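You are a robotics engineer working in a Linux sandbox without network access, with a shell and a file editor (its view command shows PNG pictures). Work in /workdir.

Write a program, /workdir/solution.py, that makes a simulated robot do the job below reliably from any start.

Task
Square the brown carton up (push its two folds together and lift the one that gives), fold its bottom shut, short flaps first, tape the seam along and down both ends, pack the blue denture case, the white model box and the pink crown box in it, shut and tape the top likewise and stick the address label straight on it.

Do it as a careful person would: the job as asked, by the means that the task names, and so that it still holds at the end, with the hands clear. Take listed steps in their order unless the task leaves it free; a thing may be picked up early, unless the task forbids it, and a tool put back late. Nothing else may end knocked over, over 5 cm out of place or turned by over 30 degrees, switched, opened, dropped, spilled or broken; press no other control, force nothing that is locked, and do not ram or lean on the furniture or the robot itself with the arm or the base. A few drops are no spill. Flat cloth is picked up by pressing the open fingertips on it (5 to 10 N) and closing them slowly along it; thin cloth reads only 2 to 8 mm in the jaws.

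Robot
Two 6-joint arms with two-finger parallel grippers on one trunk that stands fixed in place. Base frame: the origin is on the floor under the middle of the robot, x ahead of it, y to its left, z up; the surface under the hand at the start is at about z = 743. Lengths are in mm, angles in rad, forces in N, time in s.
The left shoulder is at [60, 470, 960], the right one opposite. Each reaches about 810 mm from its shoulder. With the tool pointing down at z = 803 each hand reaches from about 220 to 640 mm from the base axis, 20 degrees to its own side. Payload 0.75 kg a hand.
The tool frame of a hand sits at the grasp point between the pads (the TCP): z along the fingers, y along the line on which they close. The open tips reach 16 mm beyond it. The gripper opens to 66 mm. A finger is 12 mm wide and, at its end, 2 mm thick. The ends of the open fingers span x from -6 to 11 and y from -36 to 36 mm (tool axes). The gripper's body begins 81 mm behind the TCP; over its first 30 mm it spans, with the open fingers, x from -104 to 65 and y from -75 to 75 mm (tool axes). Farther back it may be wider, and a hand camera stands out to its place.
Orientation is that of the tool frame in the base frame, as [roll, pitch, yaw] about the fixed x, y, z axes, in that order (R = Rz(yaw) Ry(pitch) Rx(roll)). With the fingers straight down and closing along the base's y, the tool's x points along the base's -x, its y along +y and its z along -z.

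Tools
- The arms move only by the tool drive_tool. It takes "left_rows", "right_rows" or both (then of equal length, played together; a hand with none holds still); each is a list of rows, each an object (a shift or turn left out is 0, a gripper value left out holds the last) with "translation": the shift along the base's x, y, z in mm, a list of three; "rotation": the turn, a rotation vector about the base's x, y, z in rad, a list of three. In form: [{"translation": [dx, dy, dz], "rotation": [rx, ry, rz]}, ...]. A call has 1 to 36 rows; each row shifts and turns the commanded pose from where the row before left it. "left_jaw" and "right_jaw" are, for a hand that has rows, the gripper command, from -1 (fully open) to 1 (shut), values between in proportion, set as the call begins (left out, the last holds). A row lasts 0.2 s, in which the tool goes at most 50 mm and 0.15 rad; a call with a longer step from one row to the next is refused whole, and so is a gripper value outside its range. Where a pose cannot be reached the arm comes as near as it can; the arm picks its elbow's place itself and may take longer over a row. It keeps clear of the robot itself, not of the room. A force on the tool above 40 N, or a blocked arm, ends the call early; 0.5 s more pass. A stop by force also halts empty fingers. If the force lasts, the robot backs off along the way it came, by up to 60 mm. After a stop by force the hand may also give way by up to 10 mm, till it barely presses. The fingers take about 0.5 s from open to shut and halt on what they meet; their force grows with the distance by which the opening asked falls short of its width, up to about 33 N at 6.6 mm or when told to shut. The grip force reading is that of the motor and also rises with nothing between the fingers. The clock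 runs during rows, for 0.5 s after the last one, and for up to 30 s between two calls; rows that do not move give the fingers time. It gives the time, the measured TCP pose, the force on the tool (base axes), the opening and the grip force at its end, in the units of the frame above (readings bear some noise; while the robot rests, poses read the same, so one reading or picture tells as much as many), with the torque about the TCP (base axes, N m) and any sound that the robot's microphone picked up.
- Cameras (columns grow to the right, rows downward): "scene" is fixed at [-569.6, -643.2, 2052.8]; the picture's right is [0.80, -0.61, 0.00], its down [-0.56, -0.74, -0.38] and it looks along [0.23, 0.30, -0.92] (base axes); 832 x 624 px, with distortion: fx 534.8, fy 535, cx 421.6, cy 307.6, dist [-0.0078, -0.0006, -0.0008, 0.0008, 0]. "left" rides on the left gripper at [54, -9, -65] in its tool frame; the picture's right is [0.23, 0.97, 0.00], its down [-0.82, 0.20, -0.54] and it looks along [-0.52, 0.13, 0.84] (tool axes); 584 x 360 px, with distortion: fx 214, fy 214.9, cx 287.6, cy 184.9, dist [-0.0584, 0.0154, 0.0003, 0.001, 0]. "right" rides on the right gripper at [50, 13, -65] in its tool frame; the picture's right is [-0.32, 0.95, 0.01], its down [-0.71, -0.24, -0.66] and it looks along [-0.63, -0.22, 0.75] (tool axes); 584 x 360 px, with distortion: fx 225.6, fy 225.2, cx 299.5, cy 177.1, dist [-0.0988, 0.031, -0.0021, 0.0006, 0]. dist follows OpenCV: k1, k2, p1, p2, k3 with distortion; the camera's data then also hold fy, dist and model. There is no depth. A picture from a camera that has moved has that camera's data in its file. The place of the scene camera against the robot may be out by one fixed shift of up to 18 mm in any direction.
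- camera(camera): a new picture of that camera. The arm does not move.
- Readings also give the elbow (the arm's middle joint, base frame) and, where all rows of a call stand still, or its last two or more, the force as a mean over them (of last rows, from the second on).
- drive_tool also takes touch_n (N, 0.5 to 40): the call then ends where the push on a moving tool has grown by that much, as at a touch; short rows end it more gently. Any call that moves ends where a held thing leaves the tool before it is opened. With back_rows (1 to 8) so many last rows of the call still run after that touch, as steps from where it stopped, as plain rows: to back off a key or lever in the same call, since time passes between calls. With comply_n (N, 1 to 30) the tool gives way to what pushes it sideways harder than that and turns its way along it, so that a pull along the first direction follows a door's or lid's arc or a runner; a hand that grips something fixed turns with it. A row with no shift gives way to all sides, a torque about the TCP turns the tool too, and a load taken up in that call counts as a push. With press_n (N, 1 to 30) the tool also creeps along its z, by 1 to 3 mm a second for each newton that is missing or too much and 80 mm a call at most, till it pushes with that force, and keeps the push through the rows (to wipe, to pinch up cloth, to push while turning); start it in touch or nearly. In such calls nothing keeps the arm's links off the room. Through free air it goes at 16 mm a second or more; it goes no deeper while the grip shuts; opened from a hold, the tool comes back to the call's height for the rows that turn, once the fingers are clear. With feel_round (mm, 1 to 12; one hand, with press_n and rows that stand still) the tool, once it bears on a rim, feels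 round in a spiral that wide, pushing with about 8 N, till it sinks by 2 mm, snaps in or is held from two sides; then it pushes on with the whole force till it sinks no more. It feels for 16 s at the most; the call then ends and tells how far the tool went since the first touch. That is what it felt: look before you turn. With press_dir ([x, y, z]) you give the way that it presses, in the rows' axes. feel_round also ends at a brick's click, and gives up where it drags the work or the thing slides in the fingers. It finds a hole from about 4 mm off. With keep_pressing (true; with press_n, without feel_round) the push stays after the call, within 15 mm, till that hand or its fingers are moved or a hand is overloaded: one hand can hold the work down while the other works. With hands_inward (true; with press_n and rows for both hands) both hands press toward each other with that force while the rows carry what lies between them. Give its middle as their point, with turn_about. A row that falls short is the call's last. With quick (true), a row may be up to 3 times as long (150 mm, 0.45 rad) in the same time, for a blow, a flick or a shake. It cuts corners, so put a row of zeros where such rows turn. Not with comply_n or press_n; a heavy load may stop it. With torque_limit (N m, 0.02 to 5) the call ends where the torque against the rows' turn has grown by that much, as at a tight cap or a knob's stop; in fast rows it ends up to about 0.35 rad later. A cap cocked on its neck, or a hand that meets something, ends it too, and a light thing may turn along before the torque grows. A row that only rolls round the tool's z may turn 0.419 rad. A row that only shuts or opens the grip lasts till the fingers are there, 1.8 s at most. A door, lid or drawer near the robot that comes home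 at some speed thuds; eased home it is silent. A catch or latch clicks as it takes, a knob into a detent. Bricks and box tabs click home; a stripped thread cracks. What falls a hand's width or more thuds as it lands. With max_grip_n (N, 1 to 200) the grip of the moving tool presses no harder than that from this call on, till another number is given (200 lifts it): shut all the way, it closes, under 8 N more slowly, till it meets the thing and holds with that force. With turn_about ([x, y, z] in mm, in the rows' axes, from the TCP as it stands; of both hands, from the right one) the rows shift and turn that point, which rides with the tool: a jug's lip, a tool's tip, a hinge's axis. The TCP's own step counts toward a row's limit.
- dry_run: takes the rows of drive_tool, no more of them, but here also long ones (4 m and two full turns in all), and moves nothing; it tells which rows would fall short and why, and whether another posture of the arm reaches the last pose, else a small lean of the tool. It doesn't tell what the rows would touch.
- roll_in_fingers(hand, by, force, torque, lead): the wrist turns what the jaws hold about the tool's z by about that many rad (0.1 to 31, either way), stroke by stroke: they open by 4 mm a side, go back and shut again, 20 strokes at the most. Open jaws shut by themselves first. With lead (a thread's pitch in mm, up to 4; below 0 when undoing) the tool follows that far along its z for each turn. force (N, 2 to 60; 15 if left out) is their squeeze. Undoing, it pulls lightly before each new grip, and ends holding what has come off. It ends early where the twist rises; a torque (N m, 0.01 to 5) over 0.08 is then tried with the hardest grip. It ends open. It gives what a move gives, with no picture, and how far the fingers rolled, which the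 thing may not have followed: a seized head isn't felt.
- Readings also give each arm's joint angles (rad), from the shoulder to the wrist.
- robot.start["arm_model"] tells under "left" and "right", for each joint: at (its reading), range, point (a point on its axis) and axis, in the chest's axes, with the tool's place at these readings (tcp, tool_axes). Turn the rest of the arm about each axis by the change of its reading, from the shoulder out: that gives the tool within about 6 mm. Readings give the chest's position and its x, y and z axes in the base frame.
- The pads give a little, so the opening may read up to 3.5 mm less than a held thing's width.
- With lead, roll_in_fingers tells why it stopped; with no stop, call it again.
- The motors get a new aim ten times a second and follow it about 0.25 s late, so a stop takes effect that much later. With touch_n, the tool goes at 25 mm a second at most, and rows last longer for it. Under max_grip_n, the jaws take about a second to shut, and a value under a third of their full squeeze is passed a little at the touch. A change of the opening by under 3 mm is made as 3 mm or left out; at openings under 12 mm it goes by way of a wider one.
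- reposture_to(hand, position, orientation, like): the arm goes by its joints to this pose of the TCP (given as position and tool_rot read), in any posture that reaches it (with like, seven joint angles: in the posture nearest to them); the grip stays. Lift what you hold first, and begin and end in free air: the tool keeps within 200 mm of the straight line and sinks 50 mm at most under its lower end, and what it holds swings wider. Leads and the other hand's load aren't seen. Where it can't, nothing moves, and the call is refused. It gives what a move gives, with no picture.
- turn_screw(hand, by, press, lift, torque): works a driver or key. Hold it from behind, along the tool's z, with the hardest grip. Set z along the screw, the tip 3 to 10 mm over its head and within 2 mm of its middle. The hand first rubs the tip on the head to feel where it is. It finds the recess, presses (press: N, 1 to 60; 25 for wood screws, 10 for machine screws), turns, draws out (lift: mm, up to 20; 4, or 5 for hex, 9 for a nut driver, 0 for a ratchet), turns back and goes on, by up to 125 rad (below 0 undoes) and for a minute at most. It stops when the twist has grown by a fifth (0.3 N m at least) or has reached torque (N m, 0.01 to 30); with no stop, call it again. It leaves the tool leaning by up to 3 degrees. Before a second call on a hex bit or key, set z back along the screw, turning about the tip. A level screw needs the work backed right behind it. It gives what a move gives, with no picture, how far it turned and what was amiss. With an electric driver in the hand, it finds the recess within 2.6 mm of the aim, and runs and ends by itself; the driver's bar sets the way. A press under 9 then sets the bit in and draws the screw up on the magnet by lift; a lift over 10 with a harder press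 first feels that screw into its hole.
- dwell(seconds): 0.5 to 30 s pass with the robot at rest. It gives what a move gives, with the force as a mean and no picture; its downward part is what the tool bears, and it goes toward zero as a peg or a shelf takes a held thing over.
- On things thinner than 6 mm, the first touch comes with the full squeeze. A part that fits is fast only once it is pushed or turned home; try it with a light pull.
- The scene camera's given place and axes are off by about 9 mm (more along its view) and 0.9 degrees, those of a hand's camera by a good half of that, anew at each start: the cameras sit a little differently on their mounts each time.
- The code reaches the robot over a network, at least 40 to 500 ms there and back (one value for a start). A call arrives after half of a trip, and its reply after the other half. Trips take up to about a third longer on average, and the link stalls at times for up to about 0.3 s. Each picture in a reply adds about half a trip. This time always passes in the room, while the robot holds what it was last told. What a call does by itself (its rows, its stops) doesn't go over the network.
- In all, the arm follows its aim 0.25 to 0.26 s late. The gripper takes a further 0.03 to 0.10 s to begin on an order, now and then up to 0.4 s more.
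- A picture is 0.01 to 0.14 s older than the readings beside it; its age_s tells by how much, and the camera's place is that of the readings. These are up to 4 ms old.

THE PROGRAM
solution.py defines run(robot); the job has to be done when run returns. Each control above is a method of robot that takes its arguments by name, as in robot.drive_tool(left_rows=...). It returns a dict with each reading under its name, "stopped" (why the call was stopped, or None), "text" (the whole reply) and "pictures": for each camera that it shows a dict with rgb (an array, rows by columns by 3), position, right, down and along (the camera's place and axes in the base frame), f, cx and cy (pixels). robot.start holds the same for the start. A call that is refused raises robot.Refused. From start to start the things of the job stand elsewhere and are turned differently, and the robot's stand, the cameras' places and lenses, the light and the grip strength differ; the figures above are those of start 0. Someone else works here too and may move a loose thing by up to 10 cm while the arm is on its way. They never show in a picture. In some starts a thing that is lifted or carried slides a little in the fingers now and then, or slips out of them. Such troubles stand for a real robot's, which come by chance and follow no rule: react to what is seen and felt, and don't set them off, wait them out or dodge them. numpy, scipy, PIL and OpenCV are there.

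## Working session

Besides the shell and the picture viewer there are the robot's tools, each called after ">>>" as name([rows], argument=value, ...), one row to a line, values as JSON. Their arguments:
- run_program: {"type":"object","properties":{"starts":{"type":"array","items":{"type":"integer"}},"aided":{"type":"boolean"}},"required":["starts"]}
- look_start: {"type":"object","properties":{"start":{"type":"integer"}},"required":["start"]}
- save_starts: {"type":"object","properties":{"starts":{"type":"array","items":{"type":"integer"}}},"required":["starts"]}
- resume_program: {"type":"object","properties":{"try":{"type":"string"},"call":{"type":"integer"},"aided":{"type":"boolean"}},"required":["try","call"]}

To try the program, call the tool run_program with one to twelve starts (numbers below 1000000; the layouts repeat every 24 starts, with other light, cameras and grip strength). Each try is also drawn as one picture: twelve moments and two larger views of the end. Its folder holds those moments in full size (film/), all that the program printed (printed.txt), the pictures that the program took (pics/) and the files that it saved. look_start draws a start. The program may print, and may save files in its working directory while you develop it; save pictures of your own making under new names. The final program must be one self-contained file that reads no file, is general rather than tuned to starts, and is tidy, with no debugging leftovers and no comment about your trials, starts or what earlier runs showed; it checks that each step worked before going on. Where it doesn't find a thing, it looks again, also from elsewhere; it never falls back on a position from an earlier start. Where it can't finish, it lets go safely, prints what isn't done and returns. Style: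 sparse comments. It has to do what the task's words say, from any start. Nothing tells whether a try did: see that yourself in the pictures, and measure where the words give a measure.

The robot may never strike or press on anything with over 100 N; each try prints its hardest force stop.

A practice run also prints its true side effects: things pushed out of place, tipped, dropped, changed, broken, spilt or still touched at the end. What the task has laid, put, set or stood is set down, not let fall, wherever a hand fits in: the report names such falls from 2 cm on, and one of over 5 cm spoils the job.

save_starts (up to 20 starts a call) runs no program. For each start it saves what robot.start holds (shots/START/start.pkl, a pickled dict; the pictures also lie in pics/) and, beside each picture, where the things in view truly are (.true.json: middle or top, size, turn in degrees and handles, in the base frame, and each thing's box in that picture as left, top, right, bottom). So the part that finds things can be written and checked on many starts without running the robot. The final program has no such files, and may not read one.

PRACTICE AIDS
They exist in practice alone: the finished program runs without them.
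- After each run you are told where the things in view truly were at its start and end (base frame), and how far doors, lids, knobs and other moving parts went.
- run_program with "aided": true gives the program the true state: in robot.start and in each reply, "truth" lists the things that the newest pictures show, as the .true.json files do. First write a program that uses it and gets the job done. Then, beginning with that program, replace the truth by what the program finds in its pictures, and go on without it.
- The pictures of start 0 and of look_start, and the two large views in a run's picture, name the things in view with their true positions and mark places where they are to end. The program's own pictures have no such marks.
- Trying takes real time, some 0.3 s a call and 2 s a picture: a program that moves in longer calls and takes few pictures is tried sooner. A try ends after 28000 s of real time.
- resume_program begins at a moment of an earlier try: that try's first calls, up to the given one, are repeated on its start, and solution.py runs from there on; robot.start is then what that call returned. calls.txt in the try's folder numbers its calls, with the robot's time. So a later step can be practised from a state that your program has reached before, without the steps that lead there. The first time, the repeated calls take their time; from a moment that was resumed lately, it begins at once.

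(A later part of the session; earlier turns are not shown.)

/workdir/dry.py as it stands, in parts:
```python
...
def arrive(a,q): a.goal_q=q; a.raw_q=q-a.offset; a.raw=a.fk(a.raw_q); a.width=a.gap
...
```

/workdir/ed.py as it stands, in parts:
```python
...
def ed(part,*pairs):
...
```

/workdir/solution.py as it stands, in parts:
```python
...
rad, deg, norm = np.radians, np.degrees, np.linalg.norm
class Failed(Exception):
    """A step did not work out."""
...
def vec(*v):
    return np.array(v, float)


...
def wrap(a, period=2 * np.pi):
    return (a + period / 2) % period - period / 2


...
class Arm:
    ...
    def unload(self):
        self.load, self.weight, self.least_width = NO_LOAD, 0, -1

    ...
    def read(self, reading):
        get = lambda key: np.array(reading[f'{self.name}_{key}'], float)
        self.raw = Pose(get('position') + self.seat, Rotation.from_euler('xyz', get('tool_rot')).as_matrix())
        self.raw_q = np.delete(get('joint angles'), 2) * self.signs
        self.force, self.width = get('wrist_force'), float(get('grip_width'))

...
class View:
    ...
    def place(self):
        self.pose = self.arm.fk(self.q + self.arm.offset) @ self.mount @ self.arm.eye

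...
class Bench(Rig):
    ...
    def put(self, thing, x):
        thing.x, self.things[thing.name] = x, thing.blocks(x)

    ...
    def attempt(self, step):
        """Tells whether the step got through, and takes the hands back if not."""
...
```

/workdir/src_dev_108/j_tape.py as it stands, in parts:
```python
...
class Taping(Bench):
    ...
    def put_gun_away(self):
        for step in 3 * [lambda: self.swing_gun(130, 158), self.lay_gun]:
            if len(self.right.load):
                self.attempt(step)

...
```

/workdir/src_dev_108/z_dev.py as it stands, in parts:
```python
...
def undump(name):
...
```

View /workdir/v/a.png

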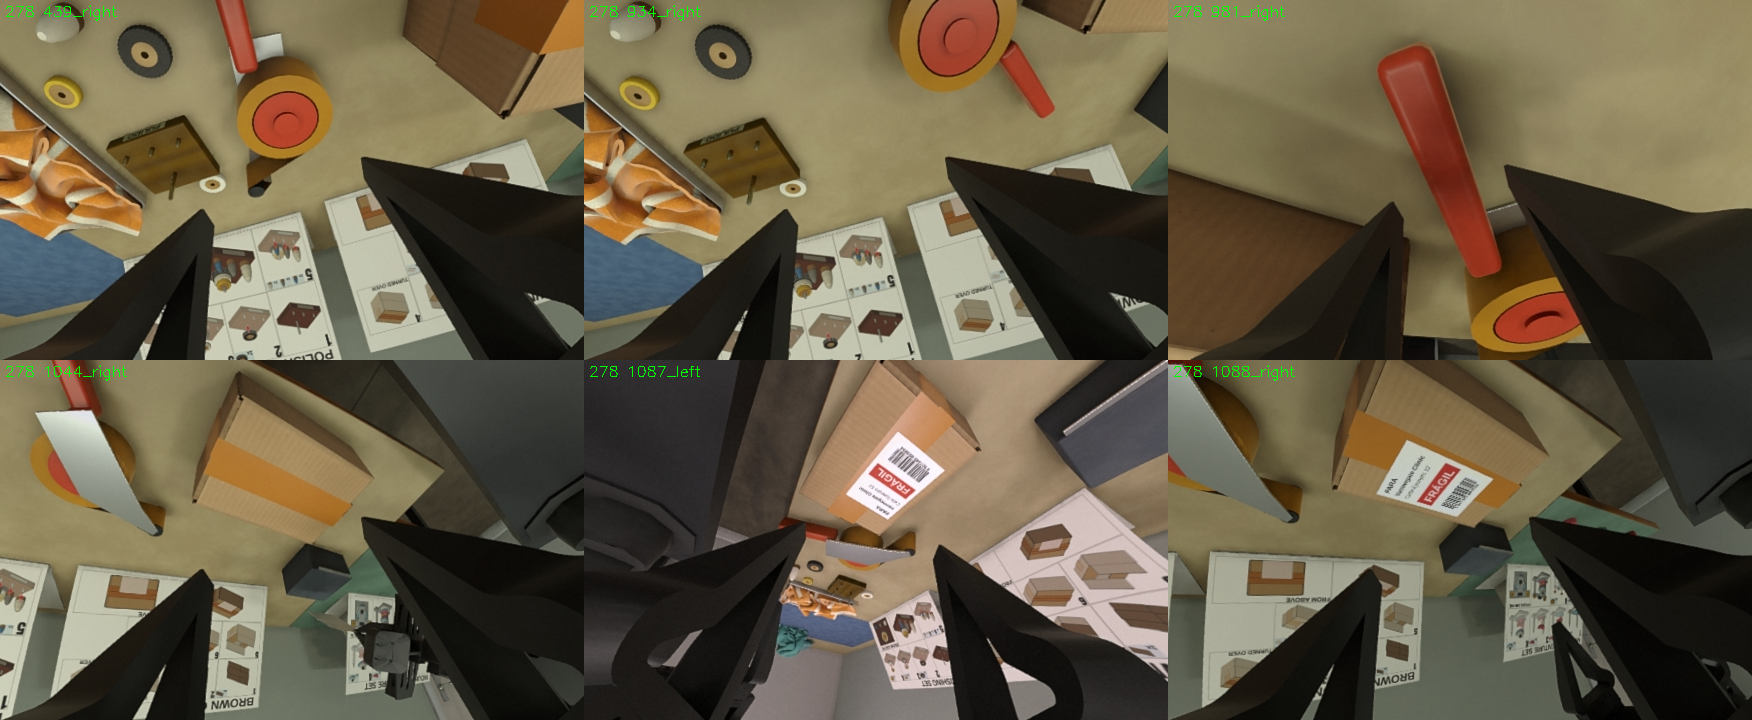

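```bash
cd /workdir; for s in 265 266 260; do grep -B5 "trouble a thing has slipped out of the right hand \['lay_gun" runs/103_start$s/log.txt | cut -c1-170; echo; done; sed -n '926,933p;1027,1033p' runs/108_start278/calls.txt | tr '\n' ';'
```

```text
#416 > held [-14.   2.   2. 133.  -0.   1.] 0.62 
#417 guide:1890 R tip 108,2,329 lag 1,-0,0 push 0,0,0 F 0,-0,-10 w22
#417 > lay 18 [47, 63, 10]
#418 lay_gun:1855 R tip 359,126,154 lag 0,-1,-2 push 0,0,0 F 0,1,0 w22
#419    stopped in row 9 (right hand): the held thing left the tool; the commanded pose is now the measured one
#419 > trouble a thing has slipped out of the right hand ['lay_gun', 'reach', 'go', 'play', 'note', 'note']

#456 guide:1890 R tip 111,3,331 lag -3,-0,-3 push 0,0,0 F -3,7,2 w22
#456 > lay 26 [53, 77, 40]
#457 lay_gun:1855 R tip 238,52,150 lag -4,-1,-3 push 0,0,0 F -1,1,0 w22
#458 lay_gun:1857 R tip 241,60,148 lag -2,-0,-2 push 0,0,0 F -1,0,-0 w22
#459    stopped (right hand): the held thing left the tool; the commanded pose is now the measured one
#459 > trouble a thing has slipped out of the right hand ['lay_gun', 'reach', 'go', '<genexpr>', 'hop', 'note', 'note']

#962 lay_gun:1857 R tip 349,163,247 lag -3,1,-1 push 0,0,0 F -0,-0,-1 w22
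#963 lay_gun:1857 R tip 303,177,245 lag -2,1,-2 push 0,0,0 F -1,0,-3 w22
#964 lay_gun:1857 R tip 261,170,218 lag -3,0,-2 push 0,0,0 F 0,0,-2 w22
#965 lay_gun:1858 R tip 257,169,215 lag 1,1,1 push 0,0,0 F 0,-2,-3 w22
#966    stopped in row 8 (right hand): the held thing left the tool; the commanded pose is now the measured one
#966 > trouble a thing has slipped out of the right hand ['lay_gun', 'move', 'play', 'note', 'note']

926 1751.9 s drive_tool;927 1755.1 s drive_tool;928 1759.0 s drive_tool;929 1760.6 s drive_tool;930 1765.2 s drive_tool;931 1769.3 s drive_tool;932 1772.4 s drive_tool;933 1773.5 s dwell;
```

```bash
cd /workdir && export OMP_NUM_THREADS=1 && python3 - <<'P'
from ed import ed
ed('j',("        astray = norm(wrap(self.gun.x",None),"        self.return_gun()\n",
"    def tape(self):\n",'''    def return_gun(self, tries=4):
        """Puts a gun that has fallen back in its place."""
        if not self.gun.tumbled or norm(wrap(self.gun.x - self.gun_home, 360)) < 30:
            return
        if not tries:
            print('The tape gun is not back in its place.')
            return
        if self.attempt(self.take_gun):
            self.put_gun_away()
        if len(self.right.load):
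            raise Failed('the tape gun does not lie down')
        self.attempt(self.find_gun)
        self.return_gun(tries - 1)

    def tape(self):
''')
P
tail -32 src/j_tape.py | head -5; cat > t30.py <<'P'
import sys; sys.argv=['x','']
exec(open('dry.py').read())
job,v,_=undump('runs/103_start260/v973.pkl'); job.robot=Fake
for a in job.arms: arrive(a,a.goal_q)
falls=[(495,-458,53,18,-91,-23),(480,-340,27,29,180,0),(470,-380,29,-150,0,0)]
def fall(): job.put(job.gun,vec(*falls.pop(0))+vec(0,0,job.floor,0,0,0))
l0,t0=Taping.lay_gun,Taping.tip_gun
def lay(s):
    if falls: s.right.unload(); fall(); raise Failed('slipped')
    l0(s)
def tip(s): t0(s); s.put(s.gun,vec(*s.gun.x[:2],s.floor+29,s.gun.x[3],0,0)); print('tipped')
Taping.lay_gun,Taping.tip_gun=lay,tip
fall(); job.return_gun(); print(job.gun.x,job.gun_home,job.gun.tumbled)
P
python3 t30.py; python3 mc.py 1 224 | tail -2; ./mk.sh; cp solution.py final_109.py; rm -rf src_dev_109; cp -r src src_dev_109; diff final_108.py final_109.py
```

```text
        for step in 3 * [lambda: self.swing_gun(130, 158), self.lay_gun]:
            if len(self.right.load):
                self.attempt(step)

    def return_gun(self, tries=4):
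tipped
   gun room 147
   trouble slipped ['lay']
Setback: slipped.
   turn to slide [ 380. -140.] -91 -3 17
   gun room 71
   trouble slipped ['lay']
Setback: slipped.
   gun room 73
slant 15 fr 15
[ 571.  -414.9  766.7   17.6    0.     0. ] [ 571.  -414.9  766.7   17.6    0.     0. ] False
1 224 1150s cpu 21 sl 2
2039a2040,2053
>     def return_gun(self, tries=4):
>         """Puts a gun that has fallen back in its place."""
>         if not self.gun.tumbled or norm(wrap(self.gun.x - self.gun_home, 360)) < 30:
>             return
>         if not tries:
>             print('The tape gun is not back in its place.')
>             return
>         if self.attempt(self.take_gun):
>             self.put_gun_away()
>         if len(self.right.load):
>             raise Failed('the tape gun does not lie down')
>         self.attempt(self.find_gun)
>         self.return_gun(tries - 1)
> 
2052,2054c2066
<         astray = norm(wrap(self.gun.x - self.gun_home, 360)) > 30
<         if self.gun.tumbled and astray and self.attempt(self.take_gun):
<             self.put_gun_away()
---
>         self.return_gun()
```

>>> run_program(starts=[282,283,284,285,286,287,288,289,290,291,292,293])

```text
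start 282: the program ran to its end; ended at 2267 s after 1178 calls; force stops 0; side effects: none; picture: runs/110_start282/film.png
truly, at the start (base frame, mm): blue denture case middle [317.0, 208.0, 763.0], turned 6.0 degrees; brown carton inside top [294.0, -60.0, 817.0], turned -90.0 degrees; white model box middle [407.0, 152.0, 767.0], turned -106.0 degrees; pink crown box middle [550.0, 4.0, 756.0], turned -110.0 degrees; address label middle [624.0, 180.0, 818.0], turned -94.0 degrees; brown carton left wall middle [334.0, -30.0, 751.0], turned to 2.0 degrees (shut 90.0, open 0.0); brass thumb nut middle [533.0, 484.0, 866.0], turned -92.0 degrees; brown carton back wall middle [334.0, -200.0, 754.0], turned to 178.0 degrees (shut 90.0, open 0.0); brown carton left bottom flap middle [257.0, -30.0, 751.0], turned to 0.0 degrees (shut 90.0, open 0.0); brown carton front bottom flap middle [253.0, -60.0, 745.0], turned to 0.0 degrees (shut 90.0, open 0.0); brown carton left top flap middle [411.0, -30.0, 751.0], turned to 0.0 degrees (shut 90.0, open 0.0); brown carton front top flap middle [415.0, -60.0, 745.0], turned to 0.0 degrees (shut 90.0, open 0.0); brown carton back bottom flap middle [253.0, -200.0, 754.0], turned to 0.0 degrees (shut 90.0, open 0.0); new pink lower denture middle [457.0, 400.0, 753.0], turned -99.0 degrees; brown carton back top flap middle [415.0, -200.0, 754.0], turned to 0.0 degrees (shut 90.0, open 0.0); articulator top plate middle [500.0, 538.0, 861.0], turned -92.0 degrees
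truly, at the end (base frame, mm): brown carton middle [444.0, -118.0, 791.0], turned -89.0 degrees; address label middle [392.0, -120.0, 838.0], turned -179.0 degrees; blue upper cast middle [477.0, 539.0, 842.0], turned -92.0 degrees; white felt cone middle [264.0, -522.0, 767.0], turned 93.0 degrees; brass thumb nut middle [533.0, 484.0, 866.0], turned -92.0 degrees; blue felt cone middle [272.0, -454.0, 759.0], turned 139.0 degrees; pink upper denture middle [471.0, 539.0, 815.0], turned -92.0 degrees; articulator top plate middle [500.0, 538.0, 861.0], turned -92.0 degrees; yellow mop wheel middle [323.0, -529.0, 749.0], turned 98.0 degrees; grey felt cone middle [291.0, -584.0, 763.0], turned 84.0 degrees; cracked brown lower denture middle [471.0, 539.0, 795.0], turned -92.0 degrees; black brush wheel middle [391.0, -474.0, 749.0], turned 124.0 degrees; brass thumb nut middle [537.0, 589.0, 866.0], turned -92.0 degrees; new pink lower denture middle [457.0, 400.0, 753.0], turned -99.0 degrees; articulator frame middle [489.0, 539.0, 807.0], turned -92.0 degrees; red tape gun middle [483.0, -375.0, 772.0], turned 7.0 degrees
truly, parts that move: brown carton left wall turns from 90 (shut) to 0 (open) degrees: 2 at the start, 2 to 135 on the way, 89.4 at the end; brown carton back wall turns from 90 (shut) to 0 (open) degrees: 178 at the start, 45 to 178 on the way, 90.6 at the end; brown carton left bottom flap turns from 90 (shut) to 0 (open) degrees: 0 at the start, 0 to 115.1 on the way, 89.7 at the end; brown carton front bottom flap turns from 90 (shut) to 0 (open) degrees: 0 at the start, 0 to 90.3 on the way, 90 at the end; brown carton left top flap turns from 90 (shut) to 0 (open) degrees: 0 at the start, 0 to 101.1 on the way, 89.9 at the end; brown carton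 front top flap turns from 90 (shut) to 0 (open) degrees: 0 at the start, -1.1 to 90.4 on the way, 90.3 at the end; brown carton back bottom flap turns from 90 (shut) to 0 (open) degrees: 0 at the start, 0 to 90.4 on the way, 90 at the end; brown carton back top flap turns from 90 (shut) to 0 (open) degrees: 0 at the start, -1.5 to 90.3 on the way, 90.2 at the end
Setback: a thing has slipped out of the right hand.
Setback: the white model box is not where it was.
Setback: the pink crown box is out of reach.
Setback: the pink crown box is out of reach.
Setback: the pink crown box is out of reach.

start 283: the program ran to its end; ended at 1945 s after 1043 calls; force stops 0; side effects: none; picture: runs/110_start283/film.png
truly, at the start (base frame, mm): brown carton middle [418.0, -67.0, 744.0], turned -51.0 degrees; blue denture case middle [302.0, 126.0, 762.0], turned 101.0 degrees; brown carton inside top [387.0, -92.0, 816.0], turned -51.0 degrees; white model box middle [392.0, 160.0, 766.0], turned -10.0 degrees; pink crown box middle [489.0, 236.0, 755.0], turned 5.0 degrees; address label middle [649.0, 194.0, 818.0], turned -55.0 degrees; new pink lower denture middle [396.0, 347.0, 752.0], turned -132.0 degrees; brown carton left top flap middle [459.0, 5.0, 750.0], turned to 0.0 degrees (shut 90.0, open 0.0); brown carton left wall middle [399.0, -43.0, 750.0], turned to 2.0 degrees (shut 90.0, open 0.0); brown carton front top flap middle [481.0, -16.0, 744.0], turned to 0.0 degrees (shut 90.0, open 0.0); brown carton left bottom flap middle [339.0, -92.0, 750.0], turned to 0.0 degrees (shut 90.0, open 0.0); brown carton front bottom flap middle [355.0, -118.0, 744.0], turned to 0.0 degrees (shut 90.0, open 0.0); brass thumb nut middle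 [455.0, 489.0, 861.0], turned -72.0 degrees; label feeder middle [670.0, 209.0, 780.0], turned -55.0 degrees; brown carton back bottom flap middle [443.0, -227.0, 753.0], turned to 0.0 degrees (shut 90.0, open 0.0); blue upper cast middle [386.0, 521.0, 838.0], turned -73.0 degrees
truly, at the end (base frame, mm): brown carton middle [472.0, -120.0, 790.0], turned -87.0 degrees; address label middle [420.0, -127.0, 837.0], turned -177.0 degrees; blue upper cast middle [386.0, 521.0, 838.0], turned -73.0 degrees; articulator top plate middle [407.0, 527.0, 857.0], turned -72.0 degrees; pink upper denture middle [381.0, 519.0, 812.0], turned -72.0 degrees; cracked brown lower denture middle [381.0, 519.0, 793.0], turned -72.0 degrees; articulator frame middle [398.0, 524.0, 804.0], turned -72.0 degrees; blue felt cone middle [429.0, -498.0, 758.0], turned 63.0 degrees; white felt cone middle [435.0, -592.0, 766.0], turned 90.0 degrees; new pink lower denture middle [396.0, 347.0, 752.0], turned -132.0 degrees; black brush wheel middle [496.0, -482.0, 748.0], turned 98.0 degrees; grey felt cone middle [477.0, -617.0, 762.0], turned 103.0 degrees; brown carton right top flap middle [404.0, -191.0, 832.0], turned to 90.0 degrees (shut 90.0, open 0.0); brown carton right wall middle [406.0, -227.0, 790.0], turned to 89.3 degrees (shut 90.0, open 0.0); yellow mop wheel middle [525.0, -592.0, 748.0], turned 117.0 degrees; red tape gun middle [550.0, -375.0, 771.0], turned -10.0 degrees
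truly, parts that move: brown carton left top flap turns from 90 (shut) to 0 (open) degrees: 0 at the start, 0 to 102.7 on the way, 90 at the end; brown carton left wall turns from 90 (shut) to 0 (open) degrees: 2 at the start, 2 to 135 on the way, 89.3 at the end; brown carton front top flap turns from 90 (shut) to 0 (open) degrees: 0 at the start, -0.6 to 90.3 on the way, 90.3 at the end; brown carton left bottom flap turns from 90 (shut) to 0 (open) degrees: 0 at the start, 0 to 104.3 on the way, 89.7 at the end; brown carton front bottom flap turns from 90 (shut) to 0 (open) degrees: 0 at the start, 0 to 90.3 on the way, 90 at the end; brown carton back bottom flap turns from 90 (shut) to 0 (open) degrees: 0 at the start, -0.5 to 90.3 on the way, 90 at the end; brown carton back wall turns from 90 (shut) to 0 (open) degrees: 178 at the start, 45 to 178 on the way, 90.7 at the end; brown carton back top flap turns from 90 (shut) to 0 (open) degrees: 0 at the start, -1.3 to 90.3 on the way, 90.3 at the end
Setback: the white model box is not where it was.
Setback: a thing has slipped out of the left hand.

start 284: the program ran to its end; ended at 2265 s after 1112 calls; force stops 1, the hardest at 40 N; side effects: none; picture: runs/110_start284/film.png
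truly, at the start (base frame, mm): blue denture case middle [400.0, 194.0, 763.0], turned -76.0 degrees; brown carton inside top [385.0, -123.0, 817.0], turned -76.0 degrees; white model box middle [302.0, 18.0, 768.0], turned -12.0 degrees; pink crown box middle [417.0, 38.0, 757.0], turned 2.0 degrees; address label middle [548.0, 149.0, 818.0], turned -76.0 degrees; brown carton left bottom flap middle [341.0, -103.0, 751.0], turned to 0.0 degrees (shut 90.0, open 0.0); brown carton front bottom flap middle [344.0, -133.0, 745.0], turned to 0.0 degrees (shut 90.0, open 0.0); brown carton back bottom flap middle [378.0, -269.0, 754.0], turned to 0.0 degrees (shut 90.0, open 0.0); brown carton left wall middle [416.0, -85.0, 751.0], turned to 2.0 degrees (shut 90.0, open 0.0); brown carton back wall middle [457.0, -250.0, 754.0], turned to 178.0 degrees (shut 90.0, open 0.0); brown carton right bottom flap middle [389.0, -297.0, 747.0], turned to -0.0 degrees (shut 90.0, open 0.0); brown carton right wall middle [464.0, -279.0, 747.0], turned to 2.0 degrees (shut 90.0, open 0.0); brown carton left top flap middle [491.0, -66.0, 751.0], turned to 0.0 degrees (shut 90.0, open 0.0); brown carton front top flap middle [502.0, -94.0, 745.0], turned to 0.0 degrees (shut 90.0, open 0.0); new pink lower denture middle [356.0, 308.0, 753.0], turned -86.0 degrees; brown carton back top flap middle [536.0, -230.0, 754.0], turned to 0.0 degrees (shut 90.0, open 0.0)
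truly, at the end (base frame, mm): brown carton middle [473.0, -185.0, 791.0], turned -78.0 degrees; blue denture case middle [421.0, -148.0, 770.0], turned 12.0 degrees; white model box middle [281.0, 27.0, 768.0], turned 124.0 degrees; pink crown box middle [447.0, -212.0, 768.0], turned 11.0 degrees; address label middle [548.0, 149.0, 818.0], turned -76.0 degrees; brass thumb nut middle [380.0, 517.0, 856.0], turned -67.0 degrees; articulator top plate middle [370.0, 459.0, 852.0], turned -67.0 degrees; blue upper cast middle [350.0, 452.0, 834.0], turned -67.0 degrees; brass thumb nut middle [418.0, 427.0, 856.0], turned -67.0 degrees; brown carton right top flap middle [424.0, -300.0, 868.0], turned to 0.0 degrees (shut 90.0, open 0.0); articulator frame middle [361.0, 456.0, 802.0], turned -67.0 degrees; brown carton back top flap middle [333.0, -215.0, 872.0], turned to 0.8 degrees (shut 90.0, open 0.0); blue felt cone middle [423.0, -538.0, 759.0], turned 50.0 degrees; brown carton right wall middle [424.0, -300.0, 791.0], turned to 89.8 degrees (shut 90.0, open 0.0); white felt cone middle [421.0, -617.0, 767.0], turned 92.0 degrees; red scrap tray middle [334.0, 649.0, 754.0], turned -115.0 degrees
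truly, parts that move: brown carton left bottom flap turns from 90 (shut) to 0 (open) degrees: 0 at the start, 0 to 103.8 on the way, 89.8 at the end; brown carton front bottom flap turns from 90 (shut) to 0 (open) degrees: 0 at the start, 0 to 90.3 on the way, 90.1 at the end; brown carton back bottom flap turns from 90 (shut) to 0 (open) degrees: 0 at the start, 0 to 90.3 on the way, 90.1 at the end; brown carton left wall turns from 90 (shut) to 0 (open) degrees: 2 at the start, 2 to 135 on the way, 89.8 at the end; brown carton back wall turns from 90 (shut) to 0 (open) degrees: 178 at the start, 45 to 178 on the way, 90.2 at the end; brown carton right bottom flap turns from 90 (shut) to 0 (open) degrees: -0 at the start, -0 to 95.4 on the way, 89.8 at the end; brown carton right wall turns from 90 (shut) to 0 (open) degrees: 2 at the start, 2 to 135 on the way, 89.8 at the end; brown carton left top flap turns from 90 (shut) to 0 (open) degrees: 0 at the start, 0 to 0 on the way, -0 at the end
Setback: stopped in row 5 (left hand): the force on the tool passed its limit at 40 N (the readings are from after the stop); the commanded pose is now the measured one.
Setback: the white model box is not where it was.
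Setback: the pink crown box is not where it was.
Setback: the white model box is held up on its way down.
Setback: the white model box is held up on its way down.
Setback: the white model box is held up on its way down.
Setback: the white model box is held up on its way down.
Setback: the white model box is held up on its way down.
Setback: the white model box is held up on its way down.
Setback: the white model box is held up on its way down.
Stopped: the boxes do not get into the carton. Not done: pack the three things, fold the top shut, tape the top, stick the label on.

start 285: the program ran to its end; ended at 2101 s after 1027 calls; force stops 0; side effects: none; picture: runs/110_start285/film.png
truly, at the start (base frame, mm): brown carton middle [381.0, 22.0, 742.0], turned -83.0 degrees; blue denture case middle [352.0, 198.0, 758.0], turned -76.0 degrees; brown carton inside top [341.0, 17.0, 813.0], turned -83.0 degrees; white model box middle [481.0, 266.0, 762.0], turned -61.0 degrees; pink crown box middle [438.0, 197.0, 752.0], turned -176.0 degrees; address label middle [633.0, 148.0, 815.0], turned -113.0 degrees; brass thumb nut middle [532.0, 488.0, 854.0], turned -147.0 degrees; articulator top plate middle [556.0, 542.0, 850.0], turned -147.0 degrees; brown carton front bottom flap middle [300.0, 12.0, 742.0], turned to 0.0 degrees (shut 90.0, open 0.0); brown carton left wall middle [377.0, 52.0, 748.0], turned to 2.0 degrees (shut 90.0, open 0.0); brown carton back wall middle [397.0, -117.0, 751.0], turned to 178.0 degrees (shut 90.0, open 0.0); brown carton left bottom flap middle [300.0, 43.0, 748.0], turned to 0.0 degrees (shut 90.0, open 0.0); brown carton back bottom flap middle [317.0, -126.0, 751.0], turned to 0.0 degrees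 (shut 90.0, open 0.0); new pink lower denture middle [522.0, 413.0, 750.0], turned -145.0 degrees; blue upper cast middle [544.0, 560.0, 832.0], turned -147.0 degrees; brass thumb nut middle [614.0, 541.0, 854.0], turned -147.0 degrees
truly, at the end (base frame, mm): brown carton middle [476.0, -79.0, 787.0], turned -84.0 degrees; address label middle [428.0, -87.0, 835.0], turned -173.0 degrees; white felt cone middle [350.0, -504.0, 765.0], turned 89.0 degrees; brass thumb nut middle [532.0, 488.0, 854.0], turned -147.0 degrees; blue felt cone middle [369.0, -422.0, 757.0], turned 116.0 degrees; grey felt cone middle [319.0, -582.0, 761.0], turned 103.0 degrees; yellow mop wheel middle [425.0, -552.0, 746.0], turned 101.0 degrees; black brush wheel middle [444.0, -460.0, 746.0], turned 136.0 degrees; articulator top plate middle [556.0, 542.0, 850.0], turned -147.0 degrees; blue upper cast middle [544.0, 560.0, 832.0], turned -147.0 degrees; pink upper denture middle [541.0, 564.0, 807.0], turned -147.0 degrees; cracked brown lower denture middle [541.0, 564.0, 788.0], turned -147.0 degrees; new pink lower denture middle [522.0, 413.0, 750.0], turned -145.0 degrees; red tape gun middle [468.0, -299.0, 769.0], turned -1.0 degrees; orange towel middle [470.0, -684.0, 761.0], its own corners [[428.0, -629.0, 790.0], [378.0, -707.0, 759.0], [580.0, -788.0, 772.0], [622.0, -634.0, 788.0]], 38% lying open; articulator frame middle [550.0, 550.0, 799.0], turned -147.0 degrees
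truly, parts that move: brown carton front bottom flap turns from 90 (shut) to 0 (open) degrees: 0 at the start, -0.1 to 90.3 on the way, 90 at the end; brown carton left wall turns from 90 (shut) to 0 (open) degrees: 2 at the start, 2 to 135 on the way, 89.4 at the end; brown carton back wall turns from 90 (shut) to 0 (open) degrees: 178 at the start, 45 to 178 on the way, 90.6 at the end; brown carton left bottom flap turns from 90 (shut) to 0 (open) degrees: 0 at the start, 0 to 104.1 on the way, 89.7 at the end; brown carton back bottom flap turns from 90 (shut) to 0 (open) degrees: 0 at the start, 0 to 90.4 on the way, 90 at the end; brown carton left top flap turns from 90 (shut) to 0 (open) degrees: 0 at the start, 0 to 106.1 on the way, 90 at the end; brown carton front top flap turns from 90 (shut) to 0 (open) degrees: 0 at the start, -0.5 to 90.3 on the way, 90.3 at the end; brown carton back top flap turns from 90 (shut) to 0 (open) degrees: 0 at the start, -0.8 to 90.3 on the way, 90.3 at the end

start 286: the program ran to its end; ended at 1804 s after 1002 calls; force stops 0; side effects: none; picture: runs/110_start286/film.png
truly, at the start (base frame, mm): brown carton middle [425.0, 26.0, 732.0], turned -72.0 degrees; blue denture case middle [333.0, 254.0, 749.0], turned -98.0 degrees; brown carton inside top [387.0, 14.0, 804.0], turned -72.0 degrees; white model box middle [422.0, 238.0, 752.0], turned 172.0 degrees; pink crown box middle [562.0, 271.0, 742.0], turned 80.0 degrees; address label middle [691.0, 229.0, 805.0], turned -100.0 degrees; brown carton left bottom flap middle [342.0, 31.0, 738.0], turned to 0.0 degrees (shut 90.0, open 0.0); brown carton front bottom flap middle [347.0, 1.0, 732.0], turned to 0.0 degrees (shut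 90.0, open 0.0); brown carton back bottom flap middle [391.0, -132.0, 741.0], turned to 0.0 degrees (shut 90.0, open 0.0); brown carton left wall middle [415.0, 55.0, 738.0], turned to 2.0 degrees (shut 90.0, open 0.0); brown carton back wall middle [468.0, -107.0, 741.0], turned to 178.0 degrees (shut 90.0, open 0.0); brown carton right bottom flap middle [404.0, -159.0, 734.0], turned to -0.0 degrees (shut 90.0, open 0.0); brown carton left top flap middle [489.0, 79.0, 738.0], turned to 0.0 degrees (shut 90.0, open 0.0); brown carton front top flap middle [502.0, 51.0, 732.0], turned to 0.0 degrees (shut 90.0, open 0.0); new pink lower denture middle [504.0, 436.0, 741.0], turned -91.0 degrees; brass thumb nut middle [565.0, 537.0, 856.0], turned -107.0 degrees
truly, at the end (base frame, mm): brown carton middle [451.0, -85.0, 777.0], turned -88.0 degrees; address label middle [401.0, -88.0, 825.0], turned -179.0 degrees; white felt cone middle [310.0, -473.0, 754.0], turned 83.0 degrees; grey felt cone middle [297.0, -525.0, 750.0], turned 135.0 degrees; blue felt cone middle [341.0, -405.0, 746.0], turned 101.0 degrees; brass thumb nut middle [565.0, 537.0, 856.0], turned -107.0 degrees; yellow mop wheel middle [423.0, -495.0, 736.0], turned 62.0 degrees; blue upper cast middle [524.0, 606.0, 832.0], turned -107.0 degrees; black brush wheel middle [415.0, -424.0, 736.0], turned 88.0 degrees; articulator top plate middle [546.0, 599.0, 851.0], turned -107.0 degrees; pink upper denture middle [518.0, 607.0, 804.0], turned -107.0 degrees; cracked brown lower denture middle [518.0, 607.0, 783.0], turned -107.0 degrees; orange towel middle [435.0, -654.0, 752.0], its own corners [[363.0, -613.0, 754.0], [308.0, -687.0, 775.0], [537.0, -741.0, 771.0], [579.0, -569.0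, 776.0]], 37% lying open; new pink lower denture middle [504.0, 436.0, 741.0], turned -91.0 degrees; steel tray middle [439.0, -652.0, 741.0], turned -92.0 degrees; brass thumb nut middle [596.0, 640.0, 856.0], turned -107.0 degrees
truly, parts that move: brown carton left bottom flap turns from 90 (shut) to 0 (open) degrees: 0 at the start, 0 to 109 on the way, 89.7 at the end; brown carton front bottom flap turns from 90 (shut) to 0 (open) degrees: 0 at the start, -0.2 to 90.3 on the way, 90 at the end; brown carton back bottom flap turns from 90 (shut) to 0 (open) degrees: 0 at the start, 0 to 90.3 on the way, 90 at the end; brown carton left wall turns from 90 (shut) to 0 (open) degrees: 2 at the start, 2 to 135 on the way, 89.4 at the end; brown carton back wall turns from 90 (shut) to 0 (open) degrees: 178 at the start, 45 to 178 on the way, 90.6 at the end; brown carton right bottom flap turns from 90 (shut) to 0 (open) degrees: -0 at the start, -0 to 100.9 on the way, 89.7 at the end; brown carton left top flap turns from 90 (shut) to 0 (open) degrees: 0 at the start, 0 to 106.3 on the way, 90 at the end; brown carton front top flap turns from 90 (shut) to 0 (open) degrees: 0 at the start, -1 to 90.3 on the way, 90.3 at the end

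start 287: the program ran to its end; ended at 2440 s after 1124 calls; force stops 0; side effects: none; picture: runs/110_start287/film.png
truly, at the start (base frame, mm): brown carton middle [443.0, -69.0, 736.0], turned -93.0 degrees; blue denture case middle [424.0, 166.0, 755.0], turned 91.0 degrees; brown carton inside top [403.0, -67.0, 808.0], turned -93.0 degrees; white model box middle [335.0, 161.0, 757.0], turned -89.0 degrees; pink crown box middle [551.0, 151.0, 747.0], turned -74.0 degrees; address label middle [633.0, 153.0, 810.0], turned -87.0 degrees; brown carton back bottom flap middle [353.0, -204.0, 745.0], turned to 0.0 degrees (shut 90.0, open 0.0); brown carton front bottom flap middle [362.0, -64.0, 736.0], turned to 0.0 degrees (shut 90.0, open 0.0); brown carton left bottom flap middle [367.0, -35.0, 743.0], turned to 0.0 degrees (shut 90.0, open 0.0); brown carton right bottom flap middle [356.0, -234.0, 739.0], turned to -0.0 degrees (shut 90.0, open 0.0); brown carton back wall middle [435.0, -209.0, 745.0], turned to 178.0 degrees (shut 90.0, open 0.0); brown carton left wall middle [445.0, -39.0, 743.0], turned to 2.0 degrees (shut 90.0, open 0.0); brown carton left top flap middle [522.0, -44.0, 743.0], turned to 0.0 degrees (shut 90.0, open 0.0); brown carton back top flap middle [516.0, -214.0, 745.0], turned to 0.0 degrees (shut 90.0, open 0.0); brown carton front top flap middle [524.0, -74.0, 736.0], turned to 0.0 degrees (shut 90.0, open 0.0); new pink lower denture middle [464.0, 367.0, 744.0], turned -130.0 degrees
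truly, at the end (base frame, mm): brown carton middle [489.0, -124.0, 782.0], turned -87.0 degrees; address label middle [439.0, -127.0, 830.0], turned -177.0 degrees; blue upper cast middle [479.0, 507.0, 827.0], turned -86.0 degrees; articulator top plate middle [500.0, 509.0, 845.0], turned -86.0 degrees; pink upper denture middle [473.0, 507.0, 801.0], turned -86.0 degrees; brass thumb nut middle [529.0, 560.0, 849.0], turned -86.0 degrees; cracked brown lower denture middle [473.0, 507.0, 783.0], turned -86.0 degrees; blue felt cone middle [405.0, -466.0, 750.0], turned 149.0 degrees; white felt cone middle [434.0, -534.0, 758.0], turned 151.0 degrees; articulator frame middle [490.0, 508.0, 794.0], turned -86.0 degrees; new pink lower denture middle [464.0, 367.0, 744.0], turned -130.0 degrees; black brush wheel middle [494.0, -514.0, 740.0], turned 110.0 degrees; grey felt cone middle [481.0, -614.0, 754.0], turned 77.0 degrees; brown carton right top flap middle [419.0, -194.0, 824.0], turned to 90.0 degrees (shut 90.0, open 0.0); brown carton right wall middle [421.0, -229.0, 782.0], turned to 89.3 degrees (shut 90.0, open 0.0); yellow mop wheel middle [527.0, -592.0, 740.0], turned 101.0 degrees
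truly, parts that move: brown carton back bottom flap turns from 90 (shut) to 0 (open) degrees: 0 at the start, 0 to 90.4 on the way, 90 at the end; brown carton front bottom flap turns from 90 (shut) to 0 (open) degrees: 0 at the start, 0 to 90.3 on the way, 90 at the end; brown carton left bottom flap turns from 90 (shut) to 0 (open) degrees: 0 at the start, 0 to 112.3 on the way, 89.7 at the end; brown carton right bottom flap turns from 90 (shut) to 0 (open) degrees: -0 at the start, -0 to 103.3 on the way, 89.7 at the end; brown carton back wall turns from 90 (shut) to 0 (open) degrees: 178 at the start, 45 to 178 on the way, 90.7 at the end; brown carton left wall turns from 90 (shut) to 0 (open) degrees: 2 at the start, 2 to 135 on the way, 89.3 at the end; brown carton left top flap turns from 90 (shut) to 0 (open) degrees: 0 at the start, 0 to 103 on the way, 90 at the end; brown carton back top flap turns from 90 (shut) to 0 (open) degrees: 0 at the start, -1.5 to 90.3 on the way, 90.3 at the end

start 288: the program ran to its end; ended at 2298 s after 989 calls; force stops 0; side effects: none; picture: runs/110_start288/film.png
truly, at the start (base frame, mm): brown carton middle [358.0, -178.0, 745.0], turned -73.0 degrees; blue denture case middle [456.0, 15.0, 762.0], turned -166.0 degrees; brown carton inside top [320.0, -190.0, 817.0], turned -73.0 degrees; white model box middle [444.0, 138.0, 767.0], turned 128.0 degrees; pink crown box middle [596.0, -65.0, 756.0], turned -136.0 degrees; address label middle [598.0, 67.0, 819.0], turned -82.0 degrees; brown carton back wall middle [400.0, -312.0, 754.0], turned to 178.0 degrees (shut 90.0, open 0.0); brown carton right wall middle [409.0, -341.0, 748.0], turned to 2.0 degrees (shut 90.0,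 open 0.0); brown carton back top flap middle [477.0, -288.0, 754.0], turned to 0.0 degrees (shut 90.0, open 0.0); brown carton back bottom flap middle [322.0, -336.0, 754.0], turned to 0.0 degrees (shut 90.0, open 0.0); brown carton right bottom flap middle [334.0, -363.0, 748.0], turned to -0.0 degrees (shut 90.0, open 0.0); red tape gun middle [528.0, -452.0, 772.0], turned 18.0 degrees; brown carton left top flap middle [423.0, -126.0, 751.0], turned to 0.0 degrees (shut 90.0, open 0.0); new pink lower denture middle [413.0, 259.0, 753.0], turned -132.0 degrees; brown carton left wall middle [349.0, -149.0, 751.0], turned to 2.0 degrees (shut 90.0, open 0.0); brown carton front top flap middle [436.0, -154.0, 745.0], turned to 0.0 degrees (shut 90.0, open 0.0)
truly, at the end (base frame, mm): brown carton middle [453.0, -128.0, 791.0], turned -88.0 degrees; address label middle [404.0, -131.0, 838.0], turned -178.0 degrees; blue upper cast middle [443.0, 429.0, 836.0], turned -91.0 degrees; brass thumb nut middle [498.0, 478.0, 859.0], turned -91.0 degrees; articulator top plate middle [465.0, 429.0, 854.0], turned -91.0 degrees; pink upper denture middle [438.0, 429.0, 811.0], turned -91.0 degrees; brass thumb nut middle [497.0, 379.0, 859.0], turned -91.0 degrees; cracked brown lower denture middle [438.0, 429.0, 792.0], turned -91.0 degrees; blue felt cone middle [315.0, -619.0, 760.0], turned 55.0 degrees; black brush wheel middle [372.0, -594.0, 749.0], turned 143.0 degrees; articulator frame middle [455.0, 429.0, 803.0], turned -91.0 degrees; white felt cone middle [372.0, -662.0, 767.0], turned 87.0 degrees; brown carton right top flap middle [383.0, -197.0, 833.0], turned to 90.0 degrees (shut 90.0, open 0.0); brown carton right wall middle [384.0, -232.0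, 791.0], turned to 89.3 degrees (shut 90.0, open 0.0); grey felt cone middle [334.0, -707.0, 763.0], turned 102.0 degrees; red tape gun middle [526.0, -456.0, 772.0], turned 18.0 degrees
truly, parts that move: brown carton back wall turns from 90 (shut) to 0 (open) degrees: 178 at the start, 45 to 178 on the way, 90.7 at the end; brown carton right wall turns from 90 (shut) to 0 (open) degrees: 2 at the start, 2 to 135 on the way, 89.3 at the end; brown carton back top flap turns from 90 (shut) to 0 (open) degrees: 0 at the start, -1.9 to 90.3 on the way, 90.3 at the end; brown carton back bottom flap turns from 90 (shut) to 0 (open) degrees: 0 at the start, -0.1 to 90.4 on the way, 90 at the end; brown carton right bottom flap turns from 90 (shut) to 0 (open) degrees: -0 at the start, -0 to 105.7 on the way, 89.7 at the end; brown carton left top flap turns from 90 (shut) to 0 (open) degrees: 0 at the start, 0 to 103.2 on the way, 89.9 at the end; brown carton left wall turns from 90 (shut) to 0 (open) degrees: 2 at the start, 2 to 135 on the way, 89.3 at the end; brown carton front top flap turns from 90 (shut) to 0 (open) degrees: 0 at the start, -1.3 to 90.4 on the way, 90.3 at the end

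start 289: the program ran to its end; ended at 1843 s after 968 calls; force stops 0; side effects: none; picture: runs/110_start289/film.png
truly, at the start (base frame, mm): brown carton middle [405.0, -149.0, 746.0], turned -49.0 degrees; blue denture case middle [324.0, 67.0, 764.0], turned -82.0 degrees; brown carton inside top [375.0, -175.0, 818.0], turned -49.0 degrees; white model box middle [480.0, 21.0, 767.0], turned 13.0 degrees; pink crown box middle [402.0, 121.0, 756.0], turned 167.0 degrees; address label middle [619.0, 74.0, 819.0], turned -82.0 degrees; brown carton left bottom flap middle [327.0, -177.0, 752.0], turned to 0.0 degrees (shut 90.0, open 0.0); brown carton front bottom flap middle [344.0, -202.0, 746.0], turned to 0.0 degrees (shut 90.0, open 0.0); brown carton back bottom flap middle [435.0, -308.0, 755.0], turned to 0.0 degrees (shut 90.0, open 0.0); brown carton left wall middle [386.0, -126.0, 752.0], turned to 2.0 degrees (shut 90.0, open 0.0); brown carton left top flap middle [444.0, -75.0, 752.0], turned to 0.0 degrees (shut 90.0, open 0.0); brown carton back wall middle [497.0, -255.0, 755.0], turned to 178.0 degrees (shut 90.0, open 0.0); brown carton front top flap middle [467.0, -96.0, 746.0], turned to 0.0 degrees (shut 90.0, open 0.0); brass thumb nut middle [463.0, 362.0, 867.0], turned -122.0 degrees; new pink lower denture middle [442.0, 279.0, 755.0], turned -87.0 degrees; brown carton back top flap middle [558.0, -201.0, 755.0], turned to 0.0 degrees (shut 90.0, open 0.0)
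truly, at the end (base frame, mm): brown carton middle [448.0, -117.0, 792.0], turned -86.0 degrees; address label middle [398.0, -122.0, 839.0], turned -176.0 degrees; blue upper cast middle [442.0, 438.0, 843.0], turned -122.0 degrees; articulator top plate middle [461.0, 425.0, 863.0], turned -122.0 degrees; pink upper denture middle [436.0, 440.0, 816.0], turned -122.0 degrees; cracked brown lower denture middle [436.0, 440.0, 796.0], turned -122.0 degrees; articulator frame middle [452.0, 431.0, 808.0], turned -122.0 degrees; blue felt cone middle [348.0, -636.0, 761.0], turned 93.0 degrees; black brush wheel middle [407.0, -592.0, 750.0], turned 76.0 degrees; white felt cone middle [295.0, -663.0, 768.0], turned 92.0 degrees; grey felt cone middle [330.0, -701.0, 765.0], turned 91.0 degrees; red tape gun middle [514.0, -465.0, 773.0], turned 9.0 degrees; brown carton right top flap middle [380.0, -188.0, 833.0], turned to 90.0 degrees (shut 90.0, open 0.0); brown carton right wall middle [383.0, -224.0, 792.0], turned to 89.1 degrees (shut 90.0, open 0.0); yellow mop wheel middle [396.0, -691.0, 750.0], turned 138.0 degrees; new pink lower denture middle [442.0, 279.0, 755.0], turned -87.0 degrees
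truly, parts that move: brown carton left bottom flap turns from 90 (shut) to 0 (open) degrees: 0 at the start, 0 to 102.6 on the way, 89.7 at the end; brown carton front bottom flap turns from 90 (shut) to 0 (open) degrees: 0 at the start, -0.3 to 90.3 on the way, 90 at the end; brown carton back bottom flap turns from 90 (shut) to 0 (open) degrees: 0 at the start, -0.6 to 90.4 on the way, 90 at the end; brown carton left wall turns from 90 (shut) to 0 (open) degrees: 2 at the start, 2 to 135 on the way, 89.1 at the end; brown carton left top flap turns from 90 (shut) to 0 (open) degrees: 0 at the start, 0 to 101.3 on the way, 90 at the end; brown carton back wall turns from 90 (shut) to 0 (open) degrees: 178 at the start, 45 to 178 on the way, 90.9 at the end; brown carton front top flap turns from 90 (shut) to 0 (open) degrees: 0 at the start, -1.7 to 90.4 on the way, 90.3 at the end; brown carton back top flap turns from 90 (shut) to 0 (open) degrees: 0 at the start, -1.8 to 90.3 on the way, 90.3 at the end
Setback: a thing has slipped out of the right hand.

start 290: the program ran to its end; ended at 1789 s after 973 calls; force stops 0; side effects: none; picture: runs/110_start290/film.png
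truly, at the start (base frame, mm): brown carton middle [392.0, 21.0, 734.0], turned -68.0 degrees; blue denture case middle [333.0, 180.0, 753.0], turned -153.0 degrees; brown carton inside top [355.0, 6.0, 806.0], turned -68.0 degrees; white model box middle [402.0, 317.0, 754.0], turned 158.0 degrees; pink crown box middle [442.0, 241.0, 744.0], turned 8.0 degrees; address label middle [517.0, 247.0, 807.0], turned -84.0 degrees; brass thumb nut middle [447.0, 531.0, 849.0], turned -109.0 degrees; brown carton front bottom flap middle [317.0, -10.0, 734.0], turned to 0.0 degrees (shut 90.0, open 0.0); brown carton left bottom flap middle [309.0, 19.0, 740.0], turned to 0.0 degrees (shut 90.0, open 0.0); brown carton back bottom flap middle [370.0, -139.0, 743.0], turned to 0.0 degrees (shut 90.0, open 0.0); brown carton left wall middle [381.0, 49.0, 740.0], turned to 2.0 degrees (shut 90.0, open 0.0); brown carton back wall middle [445.0, -108.0, 743.0], turned to 178.0 degrees (shut 90.0, open 0.0); brown carton right bottom flap middle [385.0, -166.0, 736.0], turned to -0.0 degrees (shut 90.0, open 0.0); articulator top plate middle [431.0, 589.0, 844.0], turned -109.0 degrees; brown carton right wall middle [457.0, -136.0, 736.0], turned to 2.0 degrees (shut 90.0, open 0.0); new pink lower denture middle [398.0, 426.0, 742.0], turned -61.0 degrees
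truly, at the end (base frame, mm): brown carton middle [466.0, -123.0, 780.0], turned -86.0 degrees; address label middle [418.0, -128.0, 827.0], turned -176.0 degrees; articulator top plate middle [431.0, 589.0, 844.0], turned -109.0 degrees; blue upper cast middle [411.0, 596.0, 826.0], turned -109.0 degrees; pink upper denture middle [405.0, 597.0, 800.0], turned -109.0 degrees; brass thumb nut middle [479.0, 625.0, 849.0], turned -109.0 degrees; cracked brown lower denture middle [405.0, 597.0, 782.0], turned -109.0 degrees; white felt cone middle [390.0, -539.0, 756.0], turned 62.0 degrees; new pink lower denture middle [398.0, 426.0, 742.0], turned -61.0 degrees; blue felt cone middle [401.0, -398.0, 748.0], turned 97.0 degrees; grey felt cone middle [402.0, -598.0, 752.0], turned 86.0 degrees; black brush wheel middle [430.0, -470.0, 738.0], turned 118.0 degrees; articulator frame middle [422.0, 592.0, 793.0], turned -109.0 degrees; brown carton right top flap middle [399.0, -195.0, 821.0], turned to 90.0 degrees (shut 90.0, open 0.0); brown carton right wall middle [401.0, -231.0, 780.0], turned to 89.2 degrees (shut 90.0, open 0.0); yellow mop wheel middle [526.0, -530.0, 738.0], turned 129.0 degrees
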